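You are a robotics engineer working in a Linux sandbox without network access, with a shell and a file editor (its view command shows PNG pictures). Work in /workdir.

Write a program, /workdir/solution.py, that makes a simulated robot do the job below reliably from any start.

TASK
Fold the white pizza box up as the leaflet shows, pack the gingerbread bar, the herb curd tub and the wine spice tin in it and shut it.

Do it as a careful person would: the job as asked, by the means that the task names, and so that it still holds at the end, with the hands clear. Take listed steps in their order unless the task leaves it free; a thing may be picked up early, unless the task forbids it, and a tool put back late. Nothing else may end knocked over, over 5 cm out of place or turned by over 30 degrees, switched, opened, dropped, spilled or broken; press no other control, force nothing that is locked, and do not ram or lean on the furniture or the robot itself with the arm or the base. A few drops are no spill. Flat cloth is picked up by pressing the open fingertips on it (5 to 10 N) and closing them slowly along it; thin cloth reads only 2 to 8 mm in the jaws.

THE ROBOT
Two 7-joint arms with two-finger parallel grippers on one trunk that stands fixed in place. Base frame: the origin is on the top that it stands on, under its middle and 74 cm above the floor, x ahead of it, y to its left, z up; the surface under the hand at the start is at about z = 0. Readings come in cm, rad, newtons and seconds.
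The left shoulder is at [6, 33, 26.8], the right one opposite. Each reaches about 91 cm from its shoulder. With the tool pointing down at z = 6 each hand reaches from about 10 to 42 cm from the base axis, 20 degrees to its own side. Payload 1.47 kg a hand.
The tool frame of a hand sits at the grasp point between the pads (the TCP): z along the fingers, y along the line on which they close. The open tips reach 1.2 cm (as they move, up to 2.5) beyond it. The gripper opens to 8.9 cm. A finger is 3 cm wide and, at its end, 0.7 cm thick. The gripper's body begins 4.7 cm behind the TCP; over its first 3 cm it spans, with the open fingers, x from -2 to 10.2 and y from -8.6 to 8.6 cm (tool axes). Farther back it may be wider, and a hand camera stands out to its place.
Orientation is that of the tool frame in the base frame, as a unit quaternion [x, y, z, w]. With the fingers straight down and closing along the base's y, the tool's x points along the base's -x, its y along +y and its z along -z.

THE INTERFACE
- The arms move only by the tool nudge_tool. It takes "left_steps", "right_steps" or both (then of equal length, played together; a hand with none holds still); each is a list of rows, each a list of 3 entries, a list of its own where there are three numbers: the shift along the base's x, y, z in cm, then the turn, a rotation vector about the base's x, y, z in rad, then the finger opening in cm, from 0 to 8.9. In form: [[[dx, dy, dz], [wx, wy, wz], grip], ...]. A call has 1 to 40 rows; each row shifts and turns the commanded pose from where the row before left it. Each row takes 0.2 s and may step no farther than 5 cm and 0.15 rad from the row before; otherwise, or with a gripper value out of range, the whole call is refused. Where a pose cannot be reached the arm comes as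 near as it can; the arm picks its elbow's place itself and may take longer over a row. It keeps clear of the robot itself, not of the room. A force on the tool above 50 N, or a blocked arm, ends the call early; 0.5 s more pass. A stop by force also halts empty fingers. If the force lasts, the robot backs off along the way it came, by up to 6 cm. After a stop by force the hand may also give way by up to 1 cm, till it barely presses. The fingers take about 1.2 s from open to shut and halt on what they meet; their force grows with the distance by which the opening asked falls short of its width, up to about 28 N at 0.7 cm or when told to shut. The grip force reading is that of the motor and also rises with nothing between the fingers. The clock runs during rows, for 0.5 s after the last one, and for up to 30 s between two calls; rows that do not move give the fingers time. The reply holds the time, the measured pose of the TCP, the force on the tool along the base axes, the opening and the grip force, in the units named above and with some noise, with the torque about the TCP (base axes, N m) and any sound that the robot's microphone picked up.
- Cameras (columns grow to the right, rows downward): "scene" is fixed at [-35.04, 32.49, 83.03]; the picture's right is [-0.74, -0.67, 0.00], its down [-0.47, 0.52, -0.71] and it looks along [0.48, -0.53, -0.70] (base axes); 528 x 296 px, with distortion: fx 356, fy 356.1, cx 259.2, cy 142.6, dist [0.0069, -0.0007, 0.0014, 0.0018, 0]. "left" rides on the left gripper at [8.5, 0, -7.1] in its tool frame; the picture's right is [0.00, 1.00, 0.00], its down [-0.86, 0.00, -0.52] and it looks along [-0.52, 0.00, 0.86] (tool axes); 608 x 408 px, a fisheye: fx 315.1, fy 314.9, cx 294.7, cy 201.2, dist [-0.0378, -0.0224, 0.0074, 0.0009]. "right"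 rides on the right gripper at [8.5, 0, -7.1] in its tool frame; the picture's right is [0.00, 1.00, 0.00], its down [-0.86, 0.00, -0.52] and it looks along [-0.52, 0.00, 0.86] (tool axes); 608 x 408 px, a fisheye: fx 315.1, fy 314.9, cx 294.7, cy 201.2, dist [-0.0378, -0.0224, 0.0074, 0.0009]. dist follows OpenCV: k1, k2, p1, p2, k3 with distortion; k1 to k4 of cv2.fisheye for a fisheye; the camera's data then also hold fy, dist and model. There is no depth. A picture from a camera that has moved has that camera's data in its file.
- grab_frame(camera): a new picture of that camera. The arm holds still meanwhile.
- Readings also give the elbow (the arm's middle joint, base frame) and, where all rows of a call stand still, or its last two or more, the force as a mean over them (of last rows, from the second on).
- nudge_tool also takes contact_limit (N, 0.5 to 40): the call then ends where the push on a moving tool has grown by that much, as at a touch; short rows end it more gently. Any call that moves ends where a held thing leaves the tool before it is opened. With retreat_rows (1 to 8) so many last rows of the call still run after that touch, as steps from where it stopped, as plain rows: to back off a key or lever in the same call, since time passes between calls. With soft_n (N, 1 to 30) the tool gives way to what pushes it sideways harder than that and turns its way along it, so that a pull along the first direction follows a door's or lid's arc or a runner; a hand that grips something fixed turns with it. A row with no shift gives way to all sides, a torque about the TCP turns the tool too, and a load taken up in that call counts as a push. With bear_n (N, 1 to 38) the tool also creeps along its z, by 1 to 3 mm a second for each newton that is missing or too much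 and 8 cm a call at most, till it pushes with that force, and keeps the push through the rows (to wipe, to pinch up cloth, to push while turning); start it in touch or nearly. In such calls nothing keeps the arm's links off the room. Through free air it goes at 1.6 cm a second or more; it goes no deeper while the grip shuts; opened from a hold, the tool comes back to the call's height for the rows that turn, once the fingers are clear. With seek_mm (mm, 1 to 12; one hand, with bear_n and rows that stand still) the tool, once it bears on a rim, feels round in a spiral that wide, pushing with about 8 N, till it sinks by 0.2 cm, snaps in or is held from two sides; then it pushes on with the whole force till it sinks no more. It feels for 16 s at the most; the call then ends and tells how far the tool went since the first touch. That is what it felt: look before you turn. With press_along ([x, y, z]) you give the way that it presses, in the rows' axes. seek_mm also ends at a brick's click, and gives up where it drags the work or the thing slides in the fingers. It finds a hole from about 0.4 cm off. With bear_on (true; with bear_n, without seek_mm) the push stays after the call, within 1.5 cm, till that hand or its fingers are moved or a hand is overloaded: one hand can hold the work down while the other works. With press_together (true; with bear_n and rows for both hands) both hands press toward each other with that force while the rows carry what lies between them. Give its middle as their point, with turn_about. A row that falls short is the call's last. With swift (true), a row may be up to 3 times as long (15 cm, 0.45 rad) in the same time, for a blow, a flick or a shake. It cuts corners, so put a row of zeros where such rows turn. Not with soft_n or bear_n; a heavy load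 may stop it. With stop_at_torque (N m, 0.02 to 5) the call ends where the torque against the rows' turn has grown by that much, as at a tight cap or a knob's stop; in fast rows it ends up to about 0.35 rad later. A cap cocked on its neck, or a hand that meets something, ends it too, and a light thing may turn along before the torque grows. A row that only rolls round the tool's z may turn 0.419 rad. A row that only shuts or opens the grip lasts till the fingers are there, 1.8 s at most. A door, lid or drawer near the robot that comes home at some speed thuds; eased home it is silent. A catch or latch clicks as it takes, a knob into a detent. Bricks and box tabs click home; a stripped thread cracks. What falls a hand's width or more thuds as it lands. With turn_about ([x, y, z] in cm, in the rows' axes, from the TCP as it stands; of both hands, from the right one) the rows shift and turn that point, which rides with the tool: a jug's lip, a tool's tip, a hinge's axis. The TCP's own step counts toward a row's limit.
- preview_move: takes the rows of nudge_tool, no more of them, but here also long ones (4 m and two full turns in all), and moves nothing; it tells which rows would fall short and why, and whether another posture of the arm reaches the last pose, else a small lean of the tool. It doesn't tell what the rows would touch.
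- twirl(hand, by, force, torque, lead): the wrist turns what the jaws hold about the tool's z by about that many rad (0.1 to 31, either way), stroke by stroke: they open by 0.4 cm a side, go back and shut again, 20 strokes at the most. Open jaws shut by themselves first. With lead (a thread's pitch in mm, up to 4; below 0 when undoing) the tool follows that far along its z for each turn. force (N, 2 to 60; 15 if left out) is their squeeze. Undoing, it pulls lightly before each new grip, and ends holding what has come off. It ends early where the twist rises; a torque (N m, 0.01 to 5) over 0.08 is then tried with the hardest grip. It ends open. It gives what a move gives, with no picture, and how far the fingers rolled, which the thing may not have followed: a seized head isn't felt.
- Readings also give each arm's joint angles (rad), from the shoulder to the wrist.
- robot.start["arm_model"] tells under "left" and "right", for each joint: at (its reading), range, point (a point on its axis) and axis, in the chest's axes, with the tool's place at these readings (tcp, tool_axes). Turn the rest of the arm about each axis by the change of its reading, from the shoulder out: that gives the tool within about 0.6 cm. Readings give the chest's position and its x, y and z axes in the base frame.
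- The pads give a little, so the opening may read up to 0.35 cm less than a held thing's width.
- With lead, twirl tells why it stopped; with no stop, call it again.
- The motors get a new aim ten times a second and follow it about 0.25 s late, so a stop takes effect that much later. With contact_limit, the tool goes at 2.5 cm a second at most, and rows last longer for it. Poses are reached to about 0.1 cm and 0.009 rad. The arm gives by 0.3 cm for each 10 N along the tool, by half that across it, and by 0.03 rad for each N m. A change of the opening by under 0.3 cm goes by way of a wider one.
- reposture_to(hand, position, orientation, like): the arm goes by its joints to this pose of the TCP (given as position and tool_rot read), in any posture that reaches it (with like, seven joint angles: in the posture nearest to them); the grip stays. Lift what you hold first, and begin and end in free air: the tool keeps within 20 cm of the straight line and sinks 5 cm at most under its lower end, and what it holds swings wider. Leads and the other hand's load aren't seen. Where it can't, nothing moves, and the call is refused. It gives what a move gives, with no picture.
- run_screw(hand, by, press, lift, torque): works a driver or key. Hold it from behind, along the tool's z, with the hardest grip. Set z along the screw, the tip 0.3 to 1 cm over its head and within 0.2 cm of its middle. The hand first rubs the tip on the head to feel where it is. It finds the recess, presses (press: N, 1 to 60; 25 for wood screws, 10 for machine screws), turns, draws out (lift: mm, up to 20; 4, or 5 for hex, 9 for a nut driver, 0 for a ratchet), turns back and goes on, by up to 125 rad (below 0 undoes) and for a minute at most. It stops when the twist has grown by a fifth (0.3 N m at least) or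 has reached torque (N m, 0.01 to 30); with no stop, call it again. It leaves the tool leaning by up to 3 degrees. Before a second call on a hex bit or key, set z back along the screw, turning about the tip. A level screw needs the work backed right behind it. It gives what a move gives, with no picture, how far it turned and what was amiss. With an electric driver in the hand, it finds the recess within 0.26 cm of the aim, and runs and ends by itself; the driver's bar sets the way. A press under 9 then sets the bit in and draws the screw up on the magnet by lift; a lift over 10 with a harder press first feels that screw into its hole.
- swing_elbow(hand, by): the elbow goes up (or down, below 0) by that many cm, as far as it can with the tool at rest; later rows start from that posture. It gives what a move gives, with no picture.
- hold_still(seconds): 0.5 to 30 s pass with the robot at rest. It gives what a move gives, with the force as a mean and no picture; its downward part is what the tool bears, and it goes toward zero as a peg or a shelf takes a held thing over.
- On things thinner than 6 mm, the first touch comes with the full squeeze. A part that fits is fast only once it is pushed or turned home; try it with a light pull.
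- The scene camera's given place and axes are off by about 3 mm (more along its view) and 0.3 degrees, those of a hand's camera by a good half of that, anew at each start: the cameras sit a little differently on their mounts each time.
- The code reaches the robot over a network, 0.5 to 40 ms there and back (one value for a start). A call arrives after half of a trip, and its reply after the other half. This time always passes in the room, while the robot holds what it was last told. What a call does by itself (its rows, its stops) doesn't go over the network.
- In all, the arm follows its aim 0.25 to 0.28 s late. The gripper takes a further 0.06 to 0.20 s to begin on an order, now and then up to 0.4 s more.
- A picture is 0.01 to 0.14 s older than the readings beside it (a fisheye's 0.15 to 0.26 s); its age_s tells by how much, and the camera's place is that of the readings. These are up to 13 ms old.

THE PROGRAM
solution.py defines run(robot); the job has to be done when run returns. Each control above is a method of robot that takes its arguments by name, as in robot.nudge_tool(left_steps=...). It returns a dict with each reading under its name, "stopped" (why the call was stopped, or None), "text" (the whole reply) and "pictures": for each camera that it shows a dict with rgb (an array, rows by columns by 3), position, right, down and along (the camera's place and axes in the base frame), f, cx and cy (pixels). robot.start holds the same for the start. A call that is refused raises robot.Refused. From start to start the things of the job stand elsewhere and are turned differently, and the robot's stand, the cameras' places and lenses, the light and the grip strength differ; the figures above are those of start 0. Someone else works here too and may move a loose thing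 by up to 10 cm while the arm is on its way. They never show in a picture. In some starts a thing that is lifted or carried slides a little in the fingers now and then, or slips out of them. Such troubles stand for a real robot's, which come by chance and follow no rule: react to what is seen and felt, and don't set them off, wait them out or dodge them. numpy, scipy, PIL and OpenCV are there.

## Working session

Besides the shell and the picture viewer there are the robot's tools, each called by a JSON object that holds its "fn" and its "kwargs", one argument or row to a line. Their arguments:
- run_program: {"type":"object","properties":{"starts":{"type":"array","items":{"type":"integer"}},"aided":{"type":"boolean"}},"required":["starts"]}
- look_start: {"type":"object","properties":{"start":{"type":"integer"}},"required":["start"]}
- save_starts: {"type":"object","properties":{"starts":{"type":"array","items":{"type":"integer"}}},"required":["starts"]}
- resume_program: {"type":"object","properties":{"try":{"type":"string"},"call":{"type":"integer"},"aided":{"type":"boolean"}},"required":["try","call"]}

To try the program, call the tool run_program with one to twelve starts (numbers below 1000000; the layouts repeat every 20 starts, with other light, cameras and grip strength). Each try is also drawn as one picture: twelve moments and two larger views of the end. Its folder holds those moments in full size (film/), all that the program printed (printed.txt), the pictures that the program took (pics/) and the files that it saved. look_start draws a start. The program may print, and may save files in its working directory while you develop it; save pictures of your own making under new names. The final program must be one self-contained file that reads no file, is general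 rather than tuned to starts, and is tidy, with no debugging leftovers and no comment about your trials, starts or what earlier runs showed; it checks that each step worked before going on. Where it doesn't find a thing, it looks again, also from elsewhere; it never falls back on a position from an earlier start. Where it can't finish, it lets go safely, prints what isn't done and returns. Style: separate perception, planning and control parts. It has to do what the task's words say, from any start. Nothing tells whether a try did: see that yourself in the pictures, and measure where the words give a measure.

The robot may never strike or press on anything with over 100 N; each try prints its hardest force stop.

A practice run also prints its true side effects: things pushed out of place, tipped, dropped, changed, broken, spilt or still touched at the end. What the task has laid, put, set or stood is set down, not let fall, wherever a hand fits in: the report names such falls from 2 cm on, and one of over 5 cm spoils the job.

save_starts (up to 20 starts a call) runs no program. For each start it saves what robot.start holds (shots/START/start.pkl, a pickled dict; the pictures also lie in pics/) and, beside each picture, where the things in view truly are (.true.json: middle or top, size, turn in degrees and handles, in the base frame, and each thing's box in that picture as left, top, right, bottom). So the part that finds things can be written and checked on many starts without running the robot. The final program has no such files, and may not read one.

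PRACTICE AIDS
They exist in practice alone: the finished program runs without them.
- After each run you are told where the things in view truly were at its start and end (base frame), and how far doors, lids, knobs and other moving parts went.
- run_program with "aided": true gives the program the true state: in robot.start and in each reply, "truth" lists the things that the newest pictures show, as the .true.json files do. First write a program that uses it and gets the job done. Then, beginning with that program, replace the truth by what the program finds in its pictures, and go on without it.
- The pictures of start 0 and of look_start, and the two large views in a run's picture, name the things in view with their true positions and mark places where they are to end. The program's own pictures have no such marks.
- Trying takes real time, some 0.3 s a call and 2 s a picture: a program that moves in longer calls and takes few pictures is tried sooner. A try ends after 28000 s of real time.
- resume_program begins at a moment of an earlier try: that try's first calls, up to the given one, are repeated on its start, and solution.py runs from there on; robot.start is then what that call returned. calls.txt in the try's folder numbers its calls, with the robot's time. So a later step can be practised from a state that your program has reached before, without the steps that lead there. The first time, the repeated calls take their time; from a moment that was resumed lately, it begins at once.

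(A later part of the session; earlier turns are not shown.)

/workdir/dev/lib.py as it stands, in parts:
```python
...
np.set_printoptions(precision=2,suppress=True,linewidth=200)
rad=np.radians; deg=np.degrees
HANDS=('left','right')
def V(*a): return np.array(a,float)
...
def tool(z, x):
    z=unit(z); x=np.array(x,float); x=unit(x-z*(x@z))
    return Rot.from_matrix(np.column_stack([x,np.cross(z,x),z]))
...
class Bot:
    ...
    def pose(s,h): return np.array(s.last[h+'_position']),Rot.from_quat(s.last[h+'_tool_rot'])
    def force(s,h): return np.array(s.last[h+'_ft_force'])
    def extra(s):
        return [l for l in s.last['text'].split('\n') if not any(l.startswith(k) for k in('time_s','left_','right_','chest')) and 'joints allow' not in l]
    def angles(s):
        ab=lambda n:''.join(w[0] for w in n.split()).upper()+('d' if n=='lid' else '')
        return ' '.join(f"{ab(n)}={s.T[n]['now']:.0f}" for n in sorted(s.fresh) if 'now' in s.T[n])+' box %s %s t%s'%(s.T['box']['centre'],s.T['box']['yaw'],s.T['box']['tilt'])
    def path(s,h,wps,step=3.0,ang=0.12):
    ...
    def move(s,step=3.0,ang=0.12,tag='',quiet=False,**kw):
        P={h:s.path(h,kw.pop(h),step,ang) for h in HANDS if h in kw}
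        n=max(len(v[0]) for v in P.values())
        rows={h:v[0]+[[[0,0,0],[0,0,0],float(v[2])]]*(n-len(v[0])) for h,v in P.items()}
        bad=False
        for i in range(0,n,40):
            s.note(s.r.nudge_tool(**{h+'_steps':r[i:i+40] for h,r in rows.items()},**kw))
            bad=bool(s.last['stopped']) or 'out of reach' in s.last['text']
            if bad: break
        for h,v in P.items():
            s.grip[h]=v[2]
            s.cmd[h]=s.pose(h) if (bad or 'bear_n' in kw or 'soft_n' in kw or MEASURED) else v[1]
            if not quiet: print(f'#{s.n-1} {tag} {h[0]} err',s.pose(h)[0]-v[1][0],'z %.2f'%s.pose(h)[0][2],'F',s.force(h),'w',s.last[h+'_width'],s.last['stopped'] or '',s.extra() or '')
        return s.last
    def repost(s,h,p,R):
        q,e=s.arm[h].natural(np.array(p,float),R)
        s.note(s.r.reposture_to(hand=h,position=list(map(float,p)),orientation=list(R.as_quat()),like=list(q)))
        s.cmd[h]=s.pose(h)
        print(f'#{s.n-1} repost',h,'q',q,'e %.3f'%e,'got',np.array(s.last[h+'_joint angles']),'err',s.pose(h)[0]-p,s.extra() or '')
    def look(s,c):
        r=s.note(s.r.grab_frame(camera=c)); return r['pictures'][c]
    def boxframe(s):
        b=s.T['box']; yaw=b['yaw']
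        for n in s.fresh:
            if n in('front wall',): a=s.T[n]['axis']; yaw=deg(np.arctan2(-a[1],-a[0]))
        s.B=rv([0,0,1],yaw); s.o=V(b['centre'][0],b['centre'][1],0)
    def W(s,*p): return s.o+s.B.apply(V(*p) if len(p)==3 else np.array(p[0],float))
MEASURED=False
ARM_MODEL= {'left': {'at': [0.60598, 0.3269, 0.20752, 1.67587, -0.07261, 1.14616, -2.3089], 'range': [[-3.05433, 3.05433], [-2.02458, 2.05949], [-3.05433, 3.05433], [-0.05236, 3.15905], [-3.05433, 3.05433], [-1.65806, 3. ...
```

{"fn": "run_program", "kwargs": {
  "starts": [6],
  "aided": true
}}

```text
start 6: the program ran to its end; ended at 59 s after 39 calls; force stops 0; side effects: none; picture: runs/003_start6/film.png
truly, at the start (base frame, cm): white pizza box middle [21.2, 4.0, 0.2], turned -175.0 degrees; gingerbread bar middle [21.7, -33.9, 1.0], turned -2.0 degrees; white pizza box inside top [21.2, 3.8, 0.3], turned -175.0 degrees; herb curd tub middle [23.3, 29.7, 1.3], turned 98.0 degrees; wine spice tin middle [29.3, 38.3, 1.1], turned -86.0 degrees; leaflet middle [49.1, -4.3, 13.3], turned -91.0 degrees; white pizza box left back ear middle [32.7, -6.0, 0.2], turned to 0.0 degrees (shut 90.0, open 0.0); white pizza box left side middle [31.7, 4.9, 0.2], turned to 0.0 degrees (shut 90.0, open 0.0); white pizza box left lid wing middle [32.7, -17.0, 0.2], turned to 0.0 degrees (shut 90.0, open 0.0); white pizza box back wall middle [22.2, -7.1, 0.2], turned to -0.0 degrees (shut 90.0, open 0.0); white pizza box left front ear middle [30.7, 16.1, 0.2], turned to -0.0 degrees (shut 90.0, open 0.0); white pizza box lid middle [23.2, -17.6, 0.2], turned to 0.0 degrees (shut 90.0, open 0.0); white pizza box front wall middle [20.2, 15.0, 0.2], turned to -0.0 degrees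 (shut 90.0, open 0.0); white pizza box right back ear middle [11.7, -8.0, 0.2], turned to 0.0 degrees (shut 90.0, open 0.0); white pizza box wall top middle [19.9, 17.7, 0.2], turned to -0.0 degrees (shut 90.0, open 0.0); white pizza box lid flap middle [24.1, -27.6, 0.2], turned to 0.0 degrees (shut 90.0, open 0.0)
truly, at the end (base frame, cm): white pizza box middle [21.2, 4.0, 0.2], turned -175.0 degrees; gingerbread bar middle [21.7, -33.9, 1.0], turned -2.0 degrees; white pizza box inside top [21.2, 3.9, 0.3], turned -175.0 degrees; herb curd tub middle [23.3, 29.7, 1.3], turned 98.0 degrees; wine spice tin middle [29.3, 38.3, 1.1], turned -86.0 degrees; white pizza box back wall middle [22.2, -7.0, 0.2], turned to 0.0 degrees (shut 90.0, open 0.0); white pizza box right side middle [10.7, 3.1, 0.2], turned to 0.0 degrees (shut 90.0, open 0.0); white pizza box left side middle [31.7, 5.0, 0.2], turned to 0.0 degrees (shut 90.0, open 0.0); white pizza box inner wall middle [19.7, 20.5, 0.2], turned to -0.0 degrees (shut 90.0, open 0.0); white pizza box right back ear middle [11.7, -7.9, 0.2], turned to 0.0 degrees (shut 90.0, open 0.0); white pizza box wall top middle [20.0, 17.8, 0.2], turned to -0.0 degrees (shut 90.0, open 0.0); white pizza box left back ear middle [32.7, -6.0, 0.2], turned to 0.0 degrees (shut 90.0, open 0.0); white pizza box front wall middle [20.2, 15.1, 0.2], turned to 0.0 degrees (shut 90.0, open 0.0); white pizza box right front ear middle [9.7, 14.3, 0.2], turned to -0.0 degrees (shut 90.0, open 0.0); white pizza box left front ear middle [30.7, 16.2, 0.2], turned to -0.0 degrees (shut 90.0, open 0.0); white pizza box lid middle [23.2, -17.5, 0.2], turned to -0.0 degrees (shut 90.0, open 0.0)
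truly, parts that move: white pizza box left back ear turns from 90 (shut) to 0 (open) degrees: 0 at the start, 0 to 0 on the way, 0 at the end; white pizza box left side turns from 90 (shut) to 0 (open) degrees: 0 at the start, 0 to 0 on the way, 0 at the end; white pizza box left lid wing turns from 90 (shut) to 0 (open) degrees: 0 at the start, 0 to 0 on the way, 0 at the end; white pizza box back wall turns from 90 (shut) to 0 (open) degrees: -0 at the start, -0 to -0 on the way, 0 at the end; white pizza box left front ear turns from 90 (shut) to 0 (open) degrees: -0 at the start, -0 to -0 on the way, -0 at the end; white pizza box lid turns from 90 (shut) to 0 (open) degrees: 0 at the start, 0 to 0 on the way, -0 at the end; white pizza box front wall turns from 90 (shut) to 0 (open) degrees: -0 at the start, -0 to -0 on the way, 0 at the end; white pizza box right back ear turns from 90 (shut) to 0 (open) degrees: 0 at the start, 0 to 0 on the way, 0 at the end
  
#23  r err [ 0.01 -0.01  0.02] z 7.35 F [-0.2 -0.2 -0.1] w 0.0  
#24  r err [-0.09  0.02  0.04] z 4.04 F [-0.5  0.1  1.1] w 2.02  
#25  r err [ 0.02 -0.01  2.85] z 2.85 F [0.2 0.3 0.8] w 2.02 stopped in row 8 (right hand): the force on the tool changed by as much as was asked; the commanded pose now lies on the row's line, as far along as the tool got ["stopped in row 8 (right hand): the force on the tool changed by as much as was asked; the commanded pose now lies on the row's line, as far along as the tool got"]
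#26  r err [-0.13  0.   -0.03] z 2.82 F [-0.5 -0.8  0.5] w 2.02  
#27  r err [0.05 0.01 0.03] z 4.03 F [ 0.4 -0.3  0.2] w 2.02  
#28  r err [ 0.05 -0.    0.02] z 4.02 F [ 0.9 -1.1  0.6] w 3.99  
#29  r err [-0.03  0.04  2.73] z 2.73 F [0.2 1.2 0.1] w 3.99 stopped in row 8 (right hand): the force on the tool changed by as much as was asked; the commanded pose now lies on the row's line, as far along as the tool got ["stopped in row 8 (right hand): the force on the tool changed by as much as was asked; the commanded pose now lies on the row's line, as far along as the tool got"]
#30  r err [0. 0. 0.] z 2.73 F [ 0.  -0.6  0.4] w 3.99  
#31  r err [ 0.03 -0.06  0.06] z 4.06 F [ 0.  -1.1  0. ] w 3.99  
#32  r err [ 0.03 -0.04  0.07] z 4.07 F [-0.5 -0.3 -0.3] w 5.98  
#33  r err [ 0.07 -0.04  2.41] z 2.41 F [ 0.  -1.4  2.3] w 5.98 stopped in row 10 (right hand): the force on the tool changed by as much as was asked; the commanded pose now lies on the row's line, as far along as the tool got ["stopped in row 10 (right hand): the force on the tool changed by as much as was asked; the commanded pose now lies on the row's line, as far along as the tool got"]
#34  r err [-0.01 -0.01  0.  ] z 2.41 F [ 1.7 -0.3  1.4] w 5.98  
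#35  r err [-0.06 -0.1  -0.04] z 3.96 F [ 0.6 -0.5  0.9] w 5.98  
#36  r err [-0.07 -0.08 -0.04] z 3.96 F [-0.8  0.4  0. ] w 8.88  
#37  r err [-0.04  0.04  1.53] z 1.53 F [ 0.8 -0.2  1.5] w 8.88 stopped in row 15 (right hand): the force on the tool changed by as much as was asked; the commanded pose now lies on the row's line, as far along as the tool got ["stopped in row 15 (right hand): the force on the tool changed by as much as was asked; the commanded pose now lies on the row's line, as far along as the tool got"]
#38  r err [0. 0. 0.] z 1.53 F [-0.3  0.7  0.7] w 8.88  
#39  r err [-0.05 -0.08  0.02] z 4.02 F [-0.1 -0.1 -0.5] w 8.88  
BW=0 FW=0 IW=-0 LBE=0 LFE=-0 LS=0 Ld=-0 RBE=0 RFE=-0 RS=0 WT=-0 box [21.2, 4.0, 0.2] -175.0 t0
```

```bash
cd /workdir; head -45 runs/003_start6/printed.txt | cut -c1-220 | grep -v '^left_\|^right_\|^chest'; cat > dev/mont.py <<'E'
import sys,cv2,numpy as np,glob,os
# usage: mont.py run scale cols names...
run=glob.glob('/workdir/runs/%03d_*'%int(sys.argv[1]))[0]; sc=float(sys.argv[2]); cols=int(sys.argv[3])
fs=[f for f in sorted(glob.glob(run+'/pics/*.png')) if not os.path.basename(f).startswith('000')]
if len(sys.argv)>4:
    if sys.argv[4]=='film': fs=sorted(glob.glob(run+'/film/*.png')); sel=sys.argv[5:]
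    elif sys.argv[4]=='own': fs=sorted(f for f in glob.glob(run+'/*.png')+glob.glob(run+'/*/*.png') if '/pics/' not in f and '/film' not in f); sel=sys.argv[5:]
    else: sel=sys.argv[4:]
    if sel: fs=[fs[int(i)] for i in sel]
ims=[]
for f in fs:
    im=cv2.imread(f)
    if f.endswith(('_left.png','_right.png')) and '/pics/' in f: im=cv2.rotate(im,cv2.ROTATE_180)
    im=cv2.resize(im,None,fx=sc,fy=sc,interpolation=cv2.INTER_CUBIC if sc>1 else cv2.INTER_AREA)
    cv2.putText(im,os.path.basename(f)[:-4],(4,16),0,.5,(0,255,255),1); ims.append(im)
h=max(i.shape[0] for i in ims); w=max(i.shape[1] for i in ims)
ims=[cv2.copyMakeBorder(i,0,h-i.shape[0],0,w-i.shape[1],0) for i in ims]
while len(ims)%cols: ims.append(np.zeros_like(ims[0]))
cv2.imwrite('/workdir/tmp/a.png',np.vstack([np.hstack(ims[i:i+cols]) for i in range(0,len(ims),cols)]))
print(len(fs),'pictures')
E
python3 dev/mont.py 3 1.2 2 1 2 3 4
```

```text
BW=-0 FW=-0 LBE=0 LFE=-0 LLW=0 LS=0 Ld=0 LF=0 RBE=0 WT=-0 box [21.2, 4.0, 0.2] -175.0 t0
#1 repost right q [ 1.14 -0.21 -0.    2.51  0.    0.85 -2.09] e 0.000 got [ 1.13 -0.21  0.01  2.5   0.01  0.85 -2.09] err [ 0.01 -0.02 -0.02] 
#2 repost left q [ 0.49 -1.37  0.    3.11 -0.    1.4  -0.99] e 0.000 got [ 0.49 -1.37  0.    3.11  0.    1.4  -0.99] err [ 0.03  0.05 -0.02] 
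#4  r err [-0.04  0.03  0.03] z 15.03 F [ 1.   0.4 -0.4] w 0.0  
#6  r err [0.   0.13 0.01] z 4.01 F [0.2 0.2 0.1] w 0.0  
#7  r err [-0.02  0.09 -0.01] z 3.99 F [-0.1  0.5  0.2] w 0.0  
#8  r err [0.   0.01 1.73] z 2.73 F [-0.9  0.4 -0.4] w 0.0 stopped in row 8 (right hand): the force on the tool changed by as much as was asked; the commanded pose now lies on the row's line, as far along as the tool got
#9  r err [0. 0. 0.] z 2.73 F [-0.6 -0.7  0.6] w 0.0  
#10  r err [0. 0. 0.] z 2.73 F [ 0.  -0.8  0.7] w 0.0  
#11  r err [0.   0.01 0.09] z 2.72 F [-1.1 -0.7  2.8] w 0.0  
#12  r err [0.   0.02 0.18] z 2.71 F [-1.1 -2.4  5.7] w 0.0  
#13  r err [0.01 0.02 0.28] z 2.71 F [-2.1 -3.1  8.3] w 0.0  
#14  r err [0.01 0.02 0.37] z 2.70 F [-1.8 -3.1  9.6] w 0.0  
#15  r err [0.01 0.02 0.37] z 2.70 F [-2.1 -1.8  9.7] w 0.0  
#16  r err [0.01 0.02 0.37] z 2.70 F [-2.4 -2.8  9.2] w 0.0  
time_s: 22.6
right joints allow a turn about the tool's z of: [5.934, -1.047]
#17  l err [-0.37  5.53  5.66] z 12.66 F [ 1.  -0.6 -0.4] w 8.87  ['left hand out of reach, approached as far as the arm can: row 3 (row 3: joint 2, 4 at its end (1 is at the shoulder); short by 1.5 cm and 0.105 rad)']
#19  r err [ 0.05 -0.06 -0.01] z 7.32 F [-0.5  0.2  0.5] w 0.0  
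#21  r err [ 0.01 -0.01  0.  ] z 7.33 F [ 0.4  0.7 -0.5] w 0.0  
#23  r err [ 0.01 -0.01  0.02] z 7.35 F [-0.2 -0.2 -0.1] w 0.0  
#24  r err [-0.09  0.02  0.04] z 4.04 F [-0.5  0.1  1.1] w 2.02  
#25  r err [ 0.02 -0.01  2.85] z 2.85 F [0.2 0.3 0.8] w 2.02 stopped in row 8 (right hand): the force on the tool changed by as much as was asked; the commanded pose now lies on the row's line, as far along as the tool g
#26  r err [-0.13  0.   -0.03] z 2.82 F [-0.5 -0.8  0.5] w 2.02  
#27  r err [0.05 0.01 0.03] z 4.03 F [ 0.4 -0.3  0.2] w 2.02  
4 pictures
```

View /workdir/tmp/a.png

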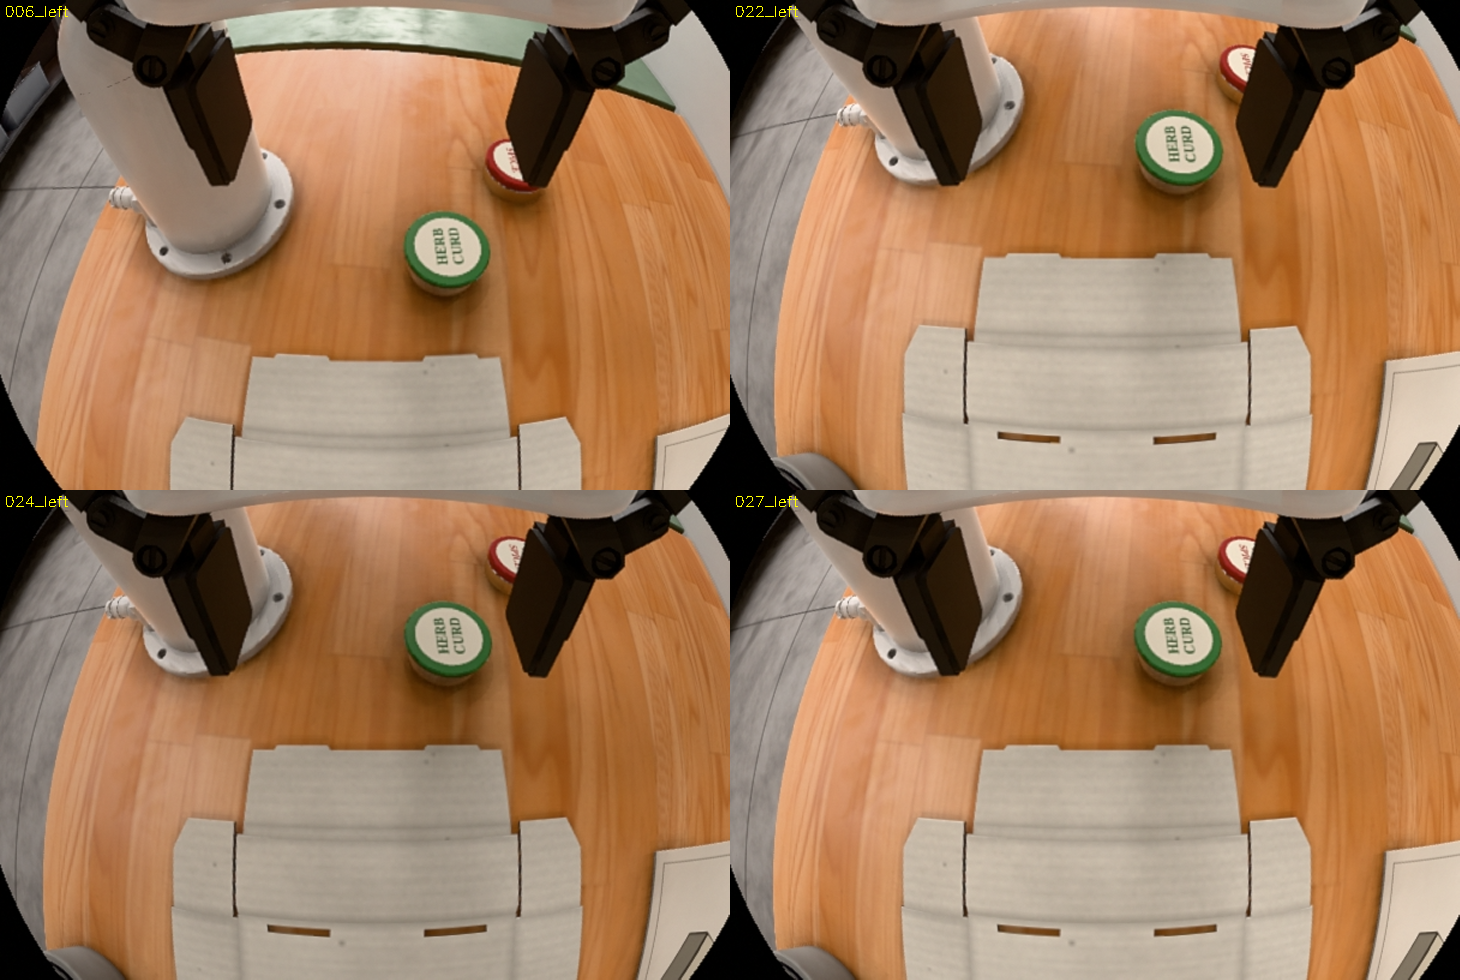

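```bash
cd /workdir; python3 - <<'E'
import re
s=open('dev/lib.py').read()
s=s.replace("s.last['stopped'] or '',s.extra() or '')","'STOP' if s.last['stopped'] else '',[e[:130] for e in s.extra() if 'as much as was asked' not in e] or '')")
s=s.replace("MEASURED=False","""MEASURED=False
def tiplen(g): return float(np.interp(g,[0,2,4,6,7.5,8.9],[2.44,2.52,2.43,2.1,1.72,1.23]))
""")
open('dev/lib.py','w').write(s)
E
cat dev/lib.py - > solution.py <<'E'
def run(robot):
    b=Bot(robot); b.boxframe()
    Rr=b.B*tool([0,0,-1],[1,0,0])
    Rr=b.B*tool([0,0,-1],[0,1,0])
    b.move(right=[(b.W(-5,15,28),None,0)],left=[(b.W(-5,-20,28),None,0)])
    b.repost('right',b.W(-12,6,15),Rr)
    Rl=b.B*tool([0,0.3,-1],[0,-1,0])
    b.repost('left',b.W(3,-7,15),Rl)
    b.move(left=[(b.W(3,-6,4),)],right=[(b.W(-15,5,4),)])
    b.look('left'); print(b.angles())
    b.move(left=[(b.W(3,-6,1),)],contact_limit=3,step=.2)
    b.move(left=[(b.cmd['left'][0]-V(0,0,.4),)]+[(None,)]*2)
    b.move(right=[(b.W(-15,5,1),)],contact_limit=3,step=.2)
    z0=b.pose('right')[0][2]
    b.move(right=[(b.W(-15,5,z0+.05),)]+[(None,)]*2)
    b.move(right=[(b.W(-12,5,z0+.05),)],contact_limit=3,step=.1)
    b.move(right=[(None,)]*3)
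    p=b.B.inv().apply(b.pose('right')[0]-b.o); print('contact at',p)
    b.look('left'); print(b.angles())
    r=4.85-.1
    for a in (0,3,6,10,15,20,30,40):
        b.move(right=[(b.W(p[0]+4.85-r*np.cos(rad(a)),5,z0+.05+r*np.sin(rad(a))),)]+[(None,)]*2,step=.2,tag=a)
        print(b.angles())
    b.look('left'); print(b.angles())
    b.move(right=[(b.cmd['right'][0]+b.B.apply([-2,0,0]),)]+[(None,)]*2)
    print(b.angles())
    b.look('left'); print(b.angles())
E
```

```text
(no output)
```

{"fn": "run_program", "kwargs": {
  "starts": [6],
  "aided": true
}}

```text
start 6: the program ran to its end; ended at 36 s after 23 calls; force stops 0; side effects: pbox is still touched; picture: runs/004_start6/film.png
truly, at the start (base frame, cm): white pizza box middle [21.2, 4.0, 0.2], turned -175.0 degrees; gingerbread bar middle [21.7, -33.9, 1.0], turned -2.0 degrees; white pizza box inside top [21.2, 3.8, 0.3], turned -175.0 degrees; herb curd tub middle [23.3, 29.7, 1.3], turned 98.0 degrees; wine spice tin middle [29.3, 38.3, 1.1], turned -86.0 degrees; leaflet middle [49.1, -4.3, 13.3], turned -91.0 degrees; white pizza box left back ear middle [32.7, -6.0, 0.2], turned to 0.0 degrees (shut 90.0, open 0.0); white pizza box left side middle [31.7, 4.9, 0.2], turned to 0.0 degrees (shut 90.0, open 0.0); white pizza box left lid wing middle [32.7, -17.0, 0.2], turned to 0.0 degrees (shut 90.0, open 0.0); white pizza box back wall middle [22.2, -7.1, 0.2], turned to -0.0 degrees (shut 90.0, open 0.0); white pizza box left front ear middle [30.7, 16.1, 0.2], turned to -0.0 degrees (shut 90.0, open 0.0); white pizza box lid middle [23.2, -17.6, 0.2], turned to 0.0 degrees (shut 90.0, open 0.0); white pizza box front wall middle [20.2, 15.0, 0.2], turned to -0.0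 degrees (shut 90.0, open 0.0); white pizza box right back ear middle [11.7, -8.0, 0.2], turned to 0.0 degrees (shut 90.0, open 0.0); white pizza box wall top middle [19.9, 17.7, 0.2], turned to -0.0 degrees (shut 90.0, open 0.0); white pizza box lid flap middle [24.1, -27.6, 0.2], turned to 0.0 degrees (shut 90.0, open 0.0)
truly, at the end (base frame, cm): white pizza box middle [21.2, 4.0, 0.2], turned -175.0 degrees; gingerbread bar middle [21.7, -33.9, 1.0], turned -2.0 degrees; white pizza box inside top [21.2, 3.8, 0.3], turned -175.0 degrees; wine spice tin middle [29.3, 38.3, 1.1], turned -86.0 degrees; white pizza box front wall middle [20.2, 15.0, 0.2], turned to 0.0 degrees (shut 90.0, open 0.0); white pizza box left side middle [31.7, 4.9, 0.2], turned to 0.0 degrees (shut 90.0, open 0.0); white pizza box wall top middle [20.0, 17.7, 0.2], turned to -0.0 degrees (shut 90.0, open 0.0); white pizza box left back ear middle [32.7, -6.0, 0.2], turned to 0.0 degrees (shut 90.0, open 0.0); white pizza box right front ear middle [9.7, 14.2, 0.2], turned to 0.0 degrees (shut 90.0, open 0.0); white pizza box right side middle [10.7, 3.0, 0.2], turned to 0.0 degrees (shut 90.0, open 0.0); white pizza box inner wall middle [19.7, 20.4, 0.2], turned to -0.0 degrees (shut 90.0, open 0.0); leaflet middle [49.1, -4.3, 13.3], turned -91.0 degrees; white pizza box left front ear middle [30.7, 16.1, 0.2], turned to 0.0 degrees (shut 90.0, open 0.0); white pizza box back wall middle [22.2, -7.0, 0.2], turned to 0.0 degrees (shut 90.0, open 0.0); white pizza box left lid wing middle [32.7, -17.0, 0.2], turned to -0.0 degrees (shut 90.0, open 0.0); white pizza box right back ear middle [11.7, -7.9, 0.2], turned to 0.0 degrees (shut 90.0, open 0.0)
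truly, parts that move: white pizza box left back ear turns from 90 (shut) to 0 (open) degrees: 0 at the start, 0 to 0 on the way, 0 at the end; white pizza box left side turns from 90 (shut) to 0 (open) degrees: 0 at the start, 0 to 0 on the way, 0 at the end; white pizza box left lid wing turns from 90 (shut) to 0 (open) degrees: 0 at the start, 0 to 0 on the way, -0 at the end; white pizza box back wall turns from 90 (shut) to 0 (open) degrees: -0 at the start, -0 to -0 on the way, 0 at the end; white pizza box left front ear turns from 90 (shut) to 0 (open) degrees: -0 at the start, -0 to -0 on the way, 0 at the end; white pizza box lid turns from 90 (shut) to 0 (open) degrees: 0 at the start, 0 to 0 on the way, 0 at the end; white pizza box front wall turns from 90 (shut) to 0 (open) degrees: -0 at the start, -0 to -0 on the way, 0 at the end; white pizza box right back ear turns from 90 (shut) to 0 (open) degrees: 0 at the start, 0 to 0 on the way, 0 at the end
-0.04  0.09  2.33  0.01  0.86  2.33] err [-0.04 -0.04 -0.02] 
#3 repost left q [ 1.02 -1.03 -0.03  3.1   0.15  0.82  2.57] e 0.000 got [ 0.99 -1.02  0.02  3.09  0.2   0.82  2.54] err [ 0.01  0.03 -0.04] 
#4  l err [-0.01 -0.16  0.19] z 4.19 F [ 0.3  0.2 -0.1] w 0.0  
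#4  r err [ 0.04  0.07 -0.04] z 3.96 F [0.1 0.6 0.8] w 0.0  
BW=-0 FW=-0 IW=0 LBE=0 LFE=-0 LLW=0 LS=0 RFE=-0 RS=0 WT=-0 box [21.2, 4.0, 0.2] -175.0 t0
#6  l err [-0.   -0.12  2.07] z 3.07 F [-0.5 -0.5  1.5] w 0.0 STOP 
#7  l err [0.01 0.   0.35] z 3.02 F [-2.6  1.9 13. ] w 0.0  
#8  r err [ 0.   -0.02  1.46] z 2.46 F [ 0.1 -0.6 -0.1] w 0.0 STOP 
#9  r err [ 0.01 -0.01 -0.05] z 2.46 F [-0.4 -0.5  0.7] w 0.0  
#10  r err [ 2.47  0.28 -0.06] z 2.45 F [-0.7  0.   0.5] w 0.0 STOP 
#11  r err [ 0.07 -0.08  0.01] z 2.46 F [-0.4  0.6  1.8] w 0.0  
contact at [-14.55   5.02   2.46]
BW=-0 FW=0 IW=-0 LBE=-0 LFE=0 LLW=-0 LS=0 RFE=0 RS=0 WT=-0 box [21.2, 4.0, 0.2] -175.0 t0
#13 0 r err [ 0.05 -0.12 -0.03] z 2.48 F [0.  0.  0.3] w 0.0  
BW=-0 FW=0 IW=-0 LBE=-0 LFE=0 LLW=-0 LS=0 RFE=0 RS=0 WT=-0 box [21.2, 4.0, 0.2] -175.0 t0
#14 3 r err [ 0.18 -0.08 -0.04] z 2.72 F [ 1.3 -0.4 -0.4] w 0.0  
BW=0 FW=0 IW=-0 LBE=-0 LFE=0 LLW=-0 LS=0 RFE=0 RS=0 WT=-0 box [21.2, 4.0, 0.2] -175.0 t0
#15 6 r err [ 0.07 -0.13 -0.07] z 2.94 F [-0.5 -0.1 -0.5] w 0.0  
BW=0 FW=0 IW=-0 LBE=-0 LFE=0 LLW=-0 LS=0 RFE=0 RS=0 WT=-0 box [21.2, 4.0, 0.2] -175.0 t0
#16 10 r err [ 0.1   0.   -0.03] z 3.30 F [ 0.1 -0.3  0.4] w 0.0  
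BW=0 FW=0 IW=-0 LBE=-0 LFE=0 LLW=-0 LS=0 RFE=0 RS=0 WT=-0 box [21.2, 4.0, 0.2] -175.0 t0
#17 15 r err [ 0.1  -0.02 -0.04] z 3.70 F [-0.2 -0.1  0.5] w 0.0  
BW=0 FW=0 IW=-0 LBE=0 LFE=0 LLW=-0 LS=0 RFE=0 RS=0 WT=-0 box [21.2, 4.0, 0.2] -175.0 t0
#18 20 r err [ 0.12 -0.02 -0.11] z 4.02 F [ 0.1  1.1 -1.2] w 0.0  
BW=0 FW=0 IW=-0 LBE=0 LFE=0 LLW=-0 LS=0 RFE=0 RS=0 WT=-0 box [21.2, 4.0, 0.2] -175.0 t0
#19 30 r err [ 0.05 -0.02 -0.09] z 4.79 F [ 0.1  0.1 -0.1] w 0.0  
BW=0 FW=0 IW=-0 LBE=0 LFE=0 LLW=-0 LS=0 RFE=0 RS=0 WT=-0 box [21.2, 4.0, 0.2] -175.0 t0
#20 40 r err [ 0.11 -0.05 -0.04] z 5.52 F [0.6 0.2 0.3] w 0.0  
BW=0 FW=0 IW=-0 LBE=0 LFE=0 LLW=-0 LS=0 RFE=0 RS=0 WT=-0 box [21.2, 4.0, 0.2] -175.0 t0
BW=0 FW=0 IW=-0 LBE=0 LFE=0 LLW=-0 LS=0 RFE=0 RS=0 WT=-0 box [21.2, 4.0, 0.2] -175.0 t0
#22  r err [ 0.11 -0.11 -0.08] z 5.48 F [0.5 0.1 0. ] w 0.0  
BW=0 FW=0 IW=-0 LBE=0 LFE=0 LLW=-0 LS=0 RFE=0 RS=0 WT=-0 box [21.2, 4.0, 0.2] -175.0 t0
BW=0 FW=0 IW=-0 LBE=0 LFE=0 LLW=-0 LS=0 RFE=0 RS=0 WT=-0 box [21.2, 4.0, 0.2] -175.0 t0
```

```bash
cd /workdir; python3 - <<'E'
s=open('dev/lib.py').read()
s=s.replace("rad=np.radians","""import builtins
_log=open('log.txt','w')
def print(*a,**k): builtins.print(*a,**k,file=_log,flush=True)
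rad=np.radians""",1)
s=s.replace("""    def W(s,*p):""","""    def inbox(s,h): return s.B.inv().apply(s.pose(h)[0]-s.o)
    def W(s,*p):""")
s=s.replace("""print(f'#{s.n-1} {tag} {h[0]} err',s.pose(h)[0]-v[1][0],'z %.2f'%s.pose(h)[0][2],'F',s.force(h),""","""print(f'#{s.n-1} {tag} {h[0]}',s.inbox(h),'err',s.B.inv().apply(s.pose(h)[0]-v[1][0]),'F',np.round(s.B.inv().apply(s.force(h)),1),""")
open('dev/lib.py','w').write(s)
E
cat dev/lib.py - > solution.py <<'E'
def run(robot):
    b=Bot(robot); b.boxframe()
    Rr=b.B*tool([0,0,-1],[0,1,0])
    b.move(right=[(b.W(-5,15,28),None,0)],left=[(b.W(-5,-20,28),None,0)])
    b.repost('right',b.W(-12,6,15),Rr)
    Rl=b.B*tool([0,0.3,-1],[0,-1,0])
    b.repost('left',b.W(3,-7,15),Rl)
    b.move(left=[(b.W(3,-6,4),)],right=[(b.W(-15,5,4),)])
    b.look('left'); print(b.angles())
    b.move(left=[(b.W(3,-6,1),)],contact_limit=3,step=.2)
    b.move(left=[(b.cmd['left'][0]-V(0,0,.6),)]+[(None,)]*2)
    b.move(right=[(b.W(-14.2,5,2.58),)]+[(None,)]*2,step=.3)
    for x in (-13.9,-13.7,-13.6,-13.5,-13.4,-13.3):
        b.move(right=[(b.W(x,5,2.58),)]+[(None,)]*2)
        if b.B.inv().apply(b.force('right'))[0]<-4: break
    r=4.85
    for a in (3,6,10,15,20,30,40):
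        b.move(right=[(b.W(x+4.85-r*np.cos(rad(a)),5,2.58+r*np.sin(rad(a))),)]+[(None,)]*2,step=.2,tag=a)
        print(b.T['left side']['now'],b.T['box'])
    b.look('left'); print(b.angles())
    b.move(right=[(b.cmd['right'][0]+b.B.apply([-2,0,0]),)]+[(None,)]*2)
    print(b.angles())
    b.look('left'); print(b.angles())
    b.move(left=[(b.cmd['left'][0]+V(0,0,3),)])
    b.move(left=[(b.W(-3,-8,7),b.B*tool([-.6,0.6,-1],[1,-1,0]),8.9)])
    b.look('left'); print(b.angles())
E
cat > dev/l.sh <<'E'
#!/bin/bash
d=$(ls -d /workdir/runs/* | tail -1); [ -n "$1" ] && d=$(ls -d /workdir/runs/$(printf %03d $1)_*)
echo $d; cat $(find $d -name log.txt) | cut -c1-${2:-200}; tail -20 $d/printed.txt
E
chmod +x dev/l.sh
```

```text
(no output)
```

{"fn": "run_program", "kwargs": {
  "starts": [6],
  "aided": true
}}

```text
start 6: the program ran to its end; ended at 39 s after 27 calls; force stops 0; side effects: none; picture: runs/005_start6/film.png
truly, at the start (base frame, cm): white pizza box middle [21.2, 4.0, 0.2], turned -175.0 degrees; gingerbread bar middle [21.7, -33.9, 1.0], turned -2.0 degrees; white pizza box inside top [21.2, 3.8, 0.3], turned -175.0 degrees; herb curd tub middle [23.3, 29.7, 1.3], turned 98.0 degrees; wine spice tin middle [29.3, 38.3, 1.1], turned -86.0 degrees; leaflet middle [49.1, -4.3, 13.3], turned -91.0 degrees; white pizza box left back ear middle [32.7, -6.0, 0.2], turned to 0.0 degrees (shut 90.0, open 0.0); white pizza box left side middle [31.7, 4.9, 0.2], turned to 0.0 degrees (shut 90.0, open 0.0); white pizza box left lid wing middle [32.7, -17.0, 0.2], turned to 0.0 degrees (shut 90.0, open 0.0); white pizza box back wall middle [22.2, -7.1, 0.2], turned to -0.0 degrees (shut 90.0, open 0.0); white pizza box left front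 ear middle [30.7, 16.1, 0.2], turned to -0.0 degrees (shut 90.0, open 0.0); white pizza box lid middle [23.2, -17.6, 0.2], turned to 0.0 degrees (shut 90.0, open 0.0); white pizza box front wall middle [20.2, 15.0, 0.2], turned to -0.0 degrees (shut 90.0, open 0.0); white pizza box right back ear middle [11.7, -8.0, 0.2], turned to 0.0 degrees (shut 90.0, open 0.0); white pizza box wall top middle [19.9, 17.7, 0.2], turned to -0.0 degrees (shut 90.0, open 0.0); white pizza box lid flap middle [24.1, -27.6, 0.2], turned to 0.0 degrees (shut 90.0, open 0.0)
truly, at the end (base frame, cm): white pizza box middle [21.3, 4.0, 0.2], turned -175.0 degrees; gingerbread bar middle [21.7, -33.9, 1.0], turned -2.0 degrees; white pizza box inside top [21.3, 3.8, 0.3], turned -175.0 degrees; white pizza box front wall middle [20.3, 15.0, 0.2], turned to 0.0 degrees (shut 90.0, open 0.0); white pizza box left side middle [31.8, 4.9, 0.2], turned to 0.0 degrees (shut 90.0, open 0.0); white pizza box left back ear middle [32.8, -6.0, 0.2], turned to 0.0 degrees (shut 90.0, open 0.0); white pizza box wall top middle [20.0, 17.7, 0.2], turned to -0.0 degrees (shut 90.0, open 0.0); white pizza box right front ear middle [9.8, 14.2, 0.2], turned to 0.0 degrees (shut 90.0, open 0.0); white pizza box right side middle [10.8, 3.0, 0.2], turned to 0.0 degrees (shut 90.0, open 0.0); white pizza box inner wall middle [19.8, 20.4, 0.2], turned to -0.0 degrees (shut 90.0, open 0.0); leaflet middle [49.1, -4.3, 13.3], turned -91.0 degrees; white pizza box left front ear middle [30.8, 16.1, 0.2], turned to 0.0 degrees (shut 90.0, open 0.0); white pizza box back wall middle [22.3, -7.1, 0.2], turned to 0.0 degrees (shut 90.0, open 0.0); white pizza box left lid wing middle [32.8, -17.0, 0.2], turned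 to 0.0 degrees (shut 90.0, open 0.0); white pizza box right back ear middle [11.8, -7.9, 0.2], turned to 0.0 degrees (shut 90.0, open 0.0); white pizza box lid middle [23.2, -17.6, 0.2], turned to -0.0 degrees (shut 90.0, open 0.0)
truly, parts that move: white pizza box left back ear turns from 90 (shut) to 0 (open) degrees: 0 at the start, 0 to 0 on the way, 0 at the end; white pizza box left side turns from 90 (shut) to 0 (open) degrees: 0 at the start, 0 to 0 on the way, 0 at the end; white pizza box left lid wing turns from 90 (shut) to 0 (open) degrees: 0 at the start, 0 to 0 on the way, 0 at the end; white pizza box back wall turns from 90 (shut) to 0 (open) degrees: -0 at the start, -0 to -0 on the way, 0 at the end; white pizza box left front ear turns from 90 (shut) to 0 (open) degrees: -0 at the start, -0 to -0 on the way, 0 at the end; white pizza box lid turns from 90 (shut) to 0 (open) degrees: 0 at the start, 0 to 0 on the way, -0 at the end; white pizza box front wall turns from 90 (shut) to 0 (open) degrees: -0 at the start, -0 to -0 on the way, 0 at the end; white pizza box right back ear turns from 90 (shut) to 0 (open) degrees: 0 at the start, 0 to 0 on the way, 0 at the end
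```

```bash
cd /workdir; dev/l.sh; python3 dev/mont.py 5 1.2 2
```

```text
/workdir/runs/005_start6
#1  l [ -5.06 -19.98  27.93] err [-0.06  0.02 -0.07] F [ 0.4  0.6 -0.2] w 0.0  
#1  r [-4.98 14.96 28.05] err [ 0.02 -0.04  0.05] F [-0.   0.8 -0.5] w 0.0  
#2 repost right q [ 0.86 -0.05 -0.    2.33  0.    0.85  2.34] e 0.000 got [ 0.75 -0.05  0.11  2.34  0.01  0.85  2.34] err [-0.02 -0.01 -0.01] 
#3 repost left q [ 1.02 -1.03 -0.03  3.1   0.15  0.82  2.57] e 0.000 got [ 0.99 -1.02  0.02  3.1   0.2   0.82  2.54] err [-0.    0.02  0.  ] 
#4  l [ 2.97 -5.95  4.17] err [-0.03  0.05  0.17] F [-1.4  0.3 -0.2] w 0.0  
#4  r [-15.05   4.98   3.98] err [-0.05 -0.02 -0.02] F [-0.6  0.4 -0.3] w 0.0  
BW=-0 FW=-0 IW=0 LBE=0 LFE=-0 LLW=0 LS=0 RFE=-0 RS=0 WT=-0 box [21.2, 4.0, 0.2] -175.0 t0
#6  l [ 3.03 -5.91  3.07] err [0.03 0.09 2.07] F [-1.  -0.2  1.1] w 0.0 STOP 
#7  l [ 3.   -5.92  3.01] err [-0.03 -0.02  0.54] F [ 7.5 -2.8 21.2] w 0.0  
#8  r [-14.22   5.07   2.65] err [-0.02  0.07  0.07] F [-0.4  0.3 -0.8] w 0.0  
#9  r [-13.91   5.11   2.53] err [-0.01  0.11 -0.05] F [ 0.1 -0.  -0.2] w 0.0  
#10  r [-13.81   5.11   2.53] err [-0.11  0.11 -0.05] F [0.7 0.1 0.6] w 0.0  
#11  r [-13.68   5.15   2.55] err [-0.08  0.15 -0.03] F [ 0.3  0.8 -0.6] w 0.0  
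#12  r [-13.56   5.14   2.62] err [-0.06  0.14  0.04] F [ 0.6  0.4 -0.1] w 0.0  
#13  r [-13.48   5.03   2.68] err [-0.08  0.03  0.1 ] F [-1.   0.2  1.4] w 0.0  
#14  r [-13.41   5.03   2.69] err [-0.11  0.03  0.11] F [-1.3  1.2  2.6] w 0.0  
#15 3 r [-13.39   5.03   2.83] err [-0.1   0.03 -0.  ] F [-0.6 -0.   0.3] w 0.0  
-0.0 {'name': 'white pizza box', 'centre': [21.2, 4.0, 0.2], 'size': [16.3, 17.3, 0.3], 'yaw': -175.0, 'tilt': 0, 'foot_top_z': [0.0, 0.3]}
#16 6 r [-13.26   5.04   3.15] err [0.01 0.04 0.06] F [-0.5  0.5 -0.2] w 0.0  
-0.0 {'name': 'white pizza box', 'centre': [21.2, 4.0, 0.2], 'size': [16.3, 17.3, 0.3], 'yaw': -175.0, 'tilt': 0, 'foot_top_z': [0.0, 0.3]}
#17 10 r [-13.27   5.02   3.47] err [-0.05  0.02  0.05] F [-0.  -0.2 -0.5] w 0.0  
-0.0 {'name': 'white pizza box', 'centre': [21.3, 4.0, 0.2], 'size': [16.3, 17.3, 0.3], 'yaw': -175.0, 'tilt': 0, 'foot_top_z': [0.0, 0.3]}
#18 15 r [-13.11   5.02   3.84] err [0.02 0.02 0.  ] F [-0.1 -0.1 -0.1] w 0.0  
0.0 {'name': 'white pizza box', 'centre': [21.3, 4.0, 0.2], 'size': [16.3, 17.3, 0.3], 'yaw': -175.0, 'tilt': 0, 'foot_top_z': [0.0, 0.3]}
#19 20 r [-12.98   4.96   4.21] err [ 0.03 -0.04 -0.03] F [-0.6 -0.1  0.3] w 0.0  
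0.0 {'name': 'white pizza box', 'centre': [21.3, 4.0, 0.2], 'size': [16.3, 17.3, 0.3], 'yaw': -175.0, 'tilt': 0, 'foot_top_z': [0.0, 0.3]}
#20 30 r [-12.67   5.05   4.94] err [-0.02  0.05 -0.06] F [-0.5 -0.1  0. ] w 0.0  
0.0 {'name': 'white pizza box', 'centre': [21.3, 4.0, 0.2], 'size': [16.3, 17.3, 0.3], 'yaw': -175.0, 'tilt': 0, 'foot_top_z': [0.0, 0.3]}
#21 40 r [-12.25   5.1    5.73] err [-0.09  0.1   0.03] F [ 0.1 -0.4  0.3] w 0.0  
0.0 {'name': 'white pizza box', 'centre': [21.3, 3.9, 0.2], 'size': [16.3, 17.3, 0.3], 'yaw': -175.0, 'tilt': 0, 'foot_top_z': [0.0, 0.3]}
BW=0 FW=0 IW=-0 LBE=0 LFE=0 LLW=-0 LS=0 RFE=0 RS=0 WT=-0 box [21.3, 3.9, 0.2] -175.0 t0
#23  r [-14.3    5.03   5.58] err [-0.13  0.03 -0.12] F [-1.1 -0.1 -0.3] w 0.0  
BW=0 FW=0 IW=-0 LBE=0 LFE=0 LLW=-0 LS=0 RFE=0 RS=0 WT=-0 box [21.3, 3.9, 0.2] -175.0 t0
BW=0 FW=0 IW=-0 LBE=0 LFE=0 LLW=-0 LS=0 RFE=0 RS=0 WT=-0 box [21.3, 3.9, 0.2] -175.0 t0
#25  l [ 3.01 -5.86  5.26] err [-0.03  0.04 -0.21] F [-1.   0.5 -0.1] w 0.0  
#26  l [ 2.88 -5.86  5.3 ] err [ 5.88  2.14 -1.7 ] F [ 0.4  0.8 -0.4] w 6.54  ['left hand out of reach, approached as far as the arm can: row 1 (row 1: joint 4, 7 at its end (1 is at the shoulder); sh
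BW=0 FW=0 IW=-0 LBE=0 LFE=0 LLW=0 LS=0 RFE=0 RS=0 WT=-0 box [21.3, 4.0, 0.2] -175.0 t0
4 pictures
```

```bash
cd /workdir; cat dev/lib.py - > solution.py <<'E'
def run(robot):
    b=Bot(robot); b.boxframe()
    P=V(28,-3,14)
    b.move(right=[(V(30,-15,28),None,0)],left=[(V(30,25,28),None,8.9)])
    b.repost('right',P,tool([0,0,-1],[0,-1,0]))
    R=tool([0,-np.cos(rad(31)),-np.sin(rad(31))],[0,0,-1]) 
    # camera under the fingers would look up; put it beside them instead
    R=tool([np.sin(rad(31)),-np.cos(rad(31)),0],[1,0,0])
    R=tool([0,-np.sin(rad(50)),-np.cos(rad(50))],[0,-1,0])
    R=tool([0,-np.sin(rad(30)),-np.cos(rad(30))],[0,1,0])
    cam=V(8.5,0,-7.1); al=R.apply([-.52,0,.86])
    def at(d): return P-V(0,0,1)-al*d-R.apply(cam)
    b.repost('left',at(30),R)
    b.move(left=[(at(19),)])
    b.look('left')
    b.move(right=[(None,None,3)]*6); b.look('left')
    b.move(right=[(None,None,8.9)]*6); b.look('left')
    b.move(right=[(None,tool([0,0,-1],[1,0,0]),3)]); b.look('left')
    b.move(right=[(None,None,0)]*6); b.look('right')
    b.move(right=[(None,None,3)]*6); b.look('right')
E
```

```text
(no output)
```

{"fn": "run_program", "kwargs": {
  "starts": [6]
}}

```text
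start 6: the program crashed; ended at 0 s after 0 calls; force stops 0; side effects: none; picture: runs/006_start6/film.png
truly, at the start (base frame, cm): white pizza box middle [21.2, 4.0, 0.2], turned -175.0 degrees; gingerbread bar middle [21.7, -33.9, 1.0], turned -2.0 degrees; white pizza box inside top [21.2, 3.8, 0.3], turned -175.0 degrees; herb curd tub middle [23.3, 29.7, 1.3], turned 98.0 degrees; wine spice tin middle [29.3, 38.3, 1.1], turned -86.0 degrees; leaflet middle [49.1, -4.3, 13.3], turned -91.0 degrees; white pizza box left back ear middle [32.7, -6.0, 0.2], turned to 0.0 degrees (shut 90.0, open 0.0); white pizza box left side middle [31.7, 4.9, 0.2], turned to 0.0 degrees (shut 90.0, open 0.0); white pizza box left lid wing middle [32.7, -17.0, 0.2], turned to 0.0 degrees (shut 90.0, open 0.0); white pizza box back wall middle [22.2, -7.1, 0.2], turned to -0.0 degrees (shut 90.0, open 0.0); white pizza box left front ear middle [30.7, 16.1, 0.2], turned to -0.0 degrees (shut 90.0, open 0.0); white pizza box lid middle [23.2, -17.6, 0.2], turned to 0.0 degrees (shut 90.0, open 0.0); white pizza box front wall middle [20.2, 15.0, 0.2], turned to -0.0 degrees (shut 90.0, open 0.0); white pizza box right back ear middle [11.7, -8.0, 0.2], turned to 0.0 degrees (shut 90.0, open 0.0); white pizza box wall top middle [19.9, 17.7, 0.2], turned to -0.0 degrees (shut 90.0, open 0.0); white pizza box lid flap middle [24.1, -27.6, 0.2], turned to 0.0 degrees (shut 90.0, open 0.0)
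truly, at the end (base frame, cm): white pizza box middle [21.2, 4.0, 0.2], turned -175.0 degrees; gingerbread bar middle [21.7, -33.9, 1.0], turned -2.0 degrees; white pizza box inside top [21.2, 3.8, 0.3], turned -175.0 degrees; herb curd tub middle [23.3, 29.7, 1.3], turned 98.0 degrees; wine spice tin middle [29.3, 38.3, 1.1], turned -86.0 degrees; leaflet middle [49.1, -4.3, 13.3], turned -91.0 degrees; white pizza box left back ear middle [32.7, -6.0, 0.2], turned to 0.0 degrees (shut 90.0, open 0.0); white pizza box left side middle [31.7, 4.9, 0.2], turned to 0.0 degrees (shut 90.0, open 0.0); white pizza box left lid wing middle [32.7, -17.0, 0.2], turned to 0.0 degrees (shut 90.0, open 0.0); white pizza box back wall middle [22.2, -7.1, 0.2], turned to -0.0 degrees (shut 90.0, open 0.0); white pizza box left front ear middle [30.7, 16.1, 0.2], turned to -0.0 degrees (shut 90.0, open 0.0); white pizza box lid middle [23.2, -17.6, 0.2], turned to 0.0 degrees (shut 90.0, open 0.0); white pizza box front wall middle [20.2, 15.0, 0.2], turned to -0.0 degrees (shut 90.0, open 0.0); white pizza box right back ear middle [11.7, -8.0, 0.2], turned to 0.0 degrees (shut 90.0, open 0.0); white pizza box wall top middle [19.9, 17.7, 0.2], turned to -0.0 degrees (shut 90.0, open 0.0); white pizza box lid flap middle [24.1, -27.6, 0.2], turned to 0.0 degrees (shut 90.0, open 0.0)
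truly, parts that move: white pizza box left back ear turns from 90 (shut) to 0 (open) degrees: 0 at the start, 0 to 0 on the way, 0 at the end; white pizza box left side turns from 90 (shut) to 0 (open) degrees: 0 at the start, 0 to 0 on the way, 0 at the end; white pizza box left lid wing turns from 90 (shut) to 0 (open) degrees: 0 at the start, 0 to 0 on the way, 0 at the end; white pizza box back wall turns from 90 (shut) to 0 (open) degrees: -0 at the start, -0 to -0 on the way, -0 at the end; white pizza box left front ear turns from 90 (shut) to 0 (open) degrees: -0 at the start, -0 to -0 on the way, -0 at the end; white pizza box lid turns from 90 (shut) to 0 (open) degrees: 0 at the start, 0 to 0 on the way, 0 at the end; white pizza box front wall turns from 90 (shut) to 0 (open) degrees: -0 at the start, -0 to -0 on the way, -0 at the end; white pizza box right back ear turns from 90 (shut) to 0 (open) degrees: 0 at the start, 0 to 0 on the way, 0 at the end
Traceback (most recent call last):
  File "solution.py", line 122, in run
    b=Bot(robot); b.boxframe()
                  ~~~~~~~~~~^^
  File "solution.py", line 111, in boxframe
    b=s.T['box']; yaw=b['yaw']
      ~~~^^^^^^^
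KeyError: 'box'
```

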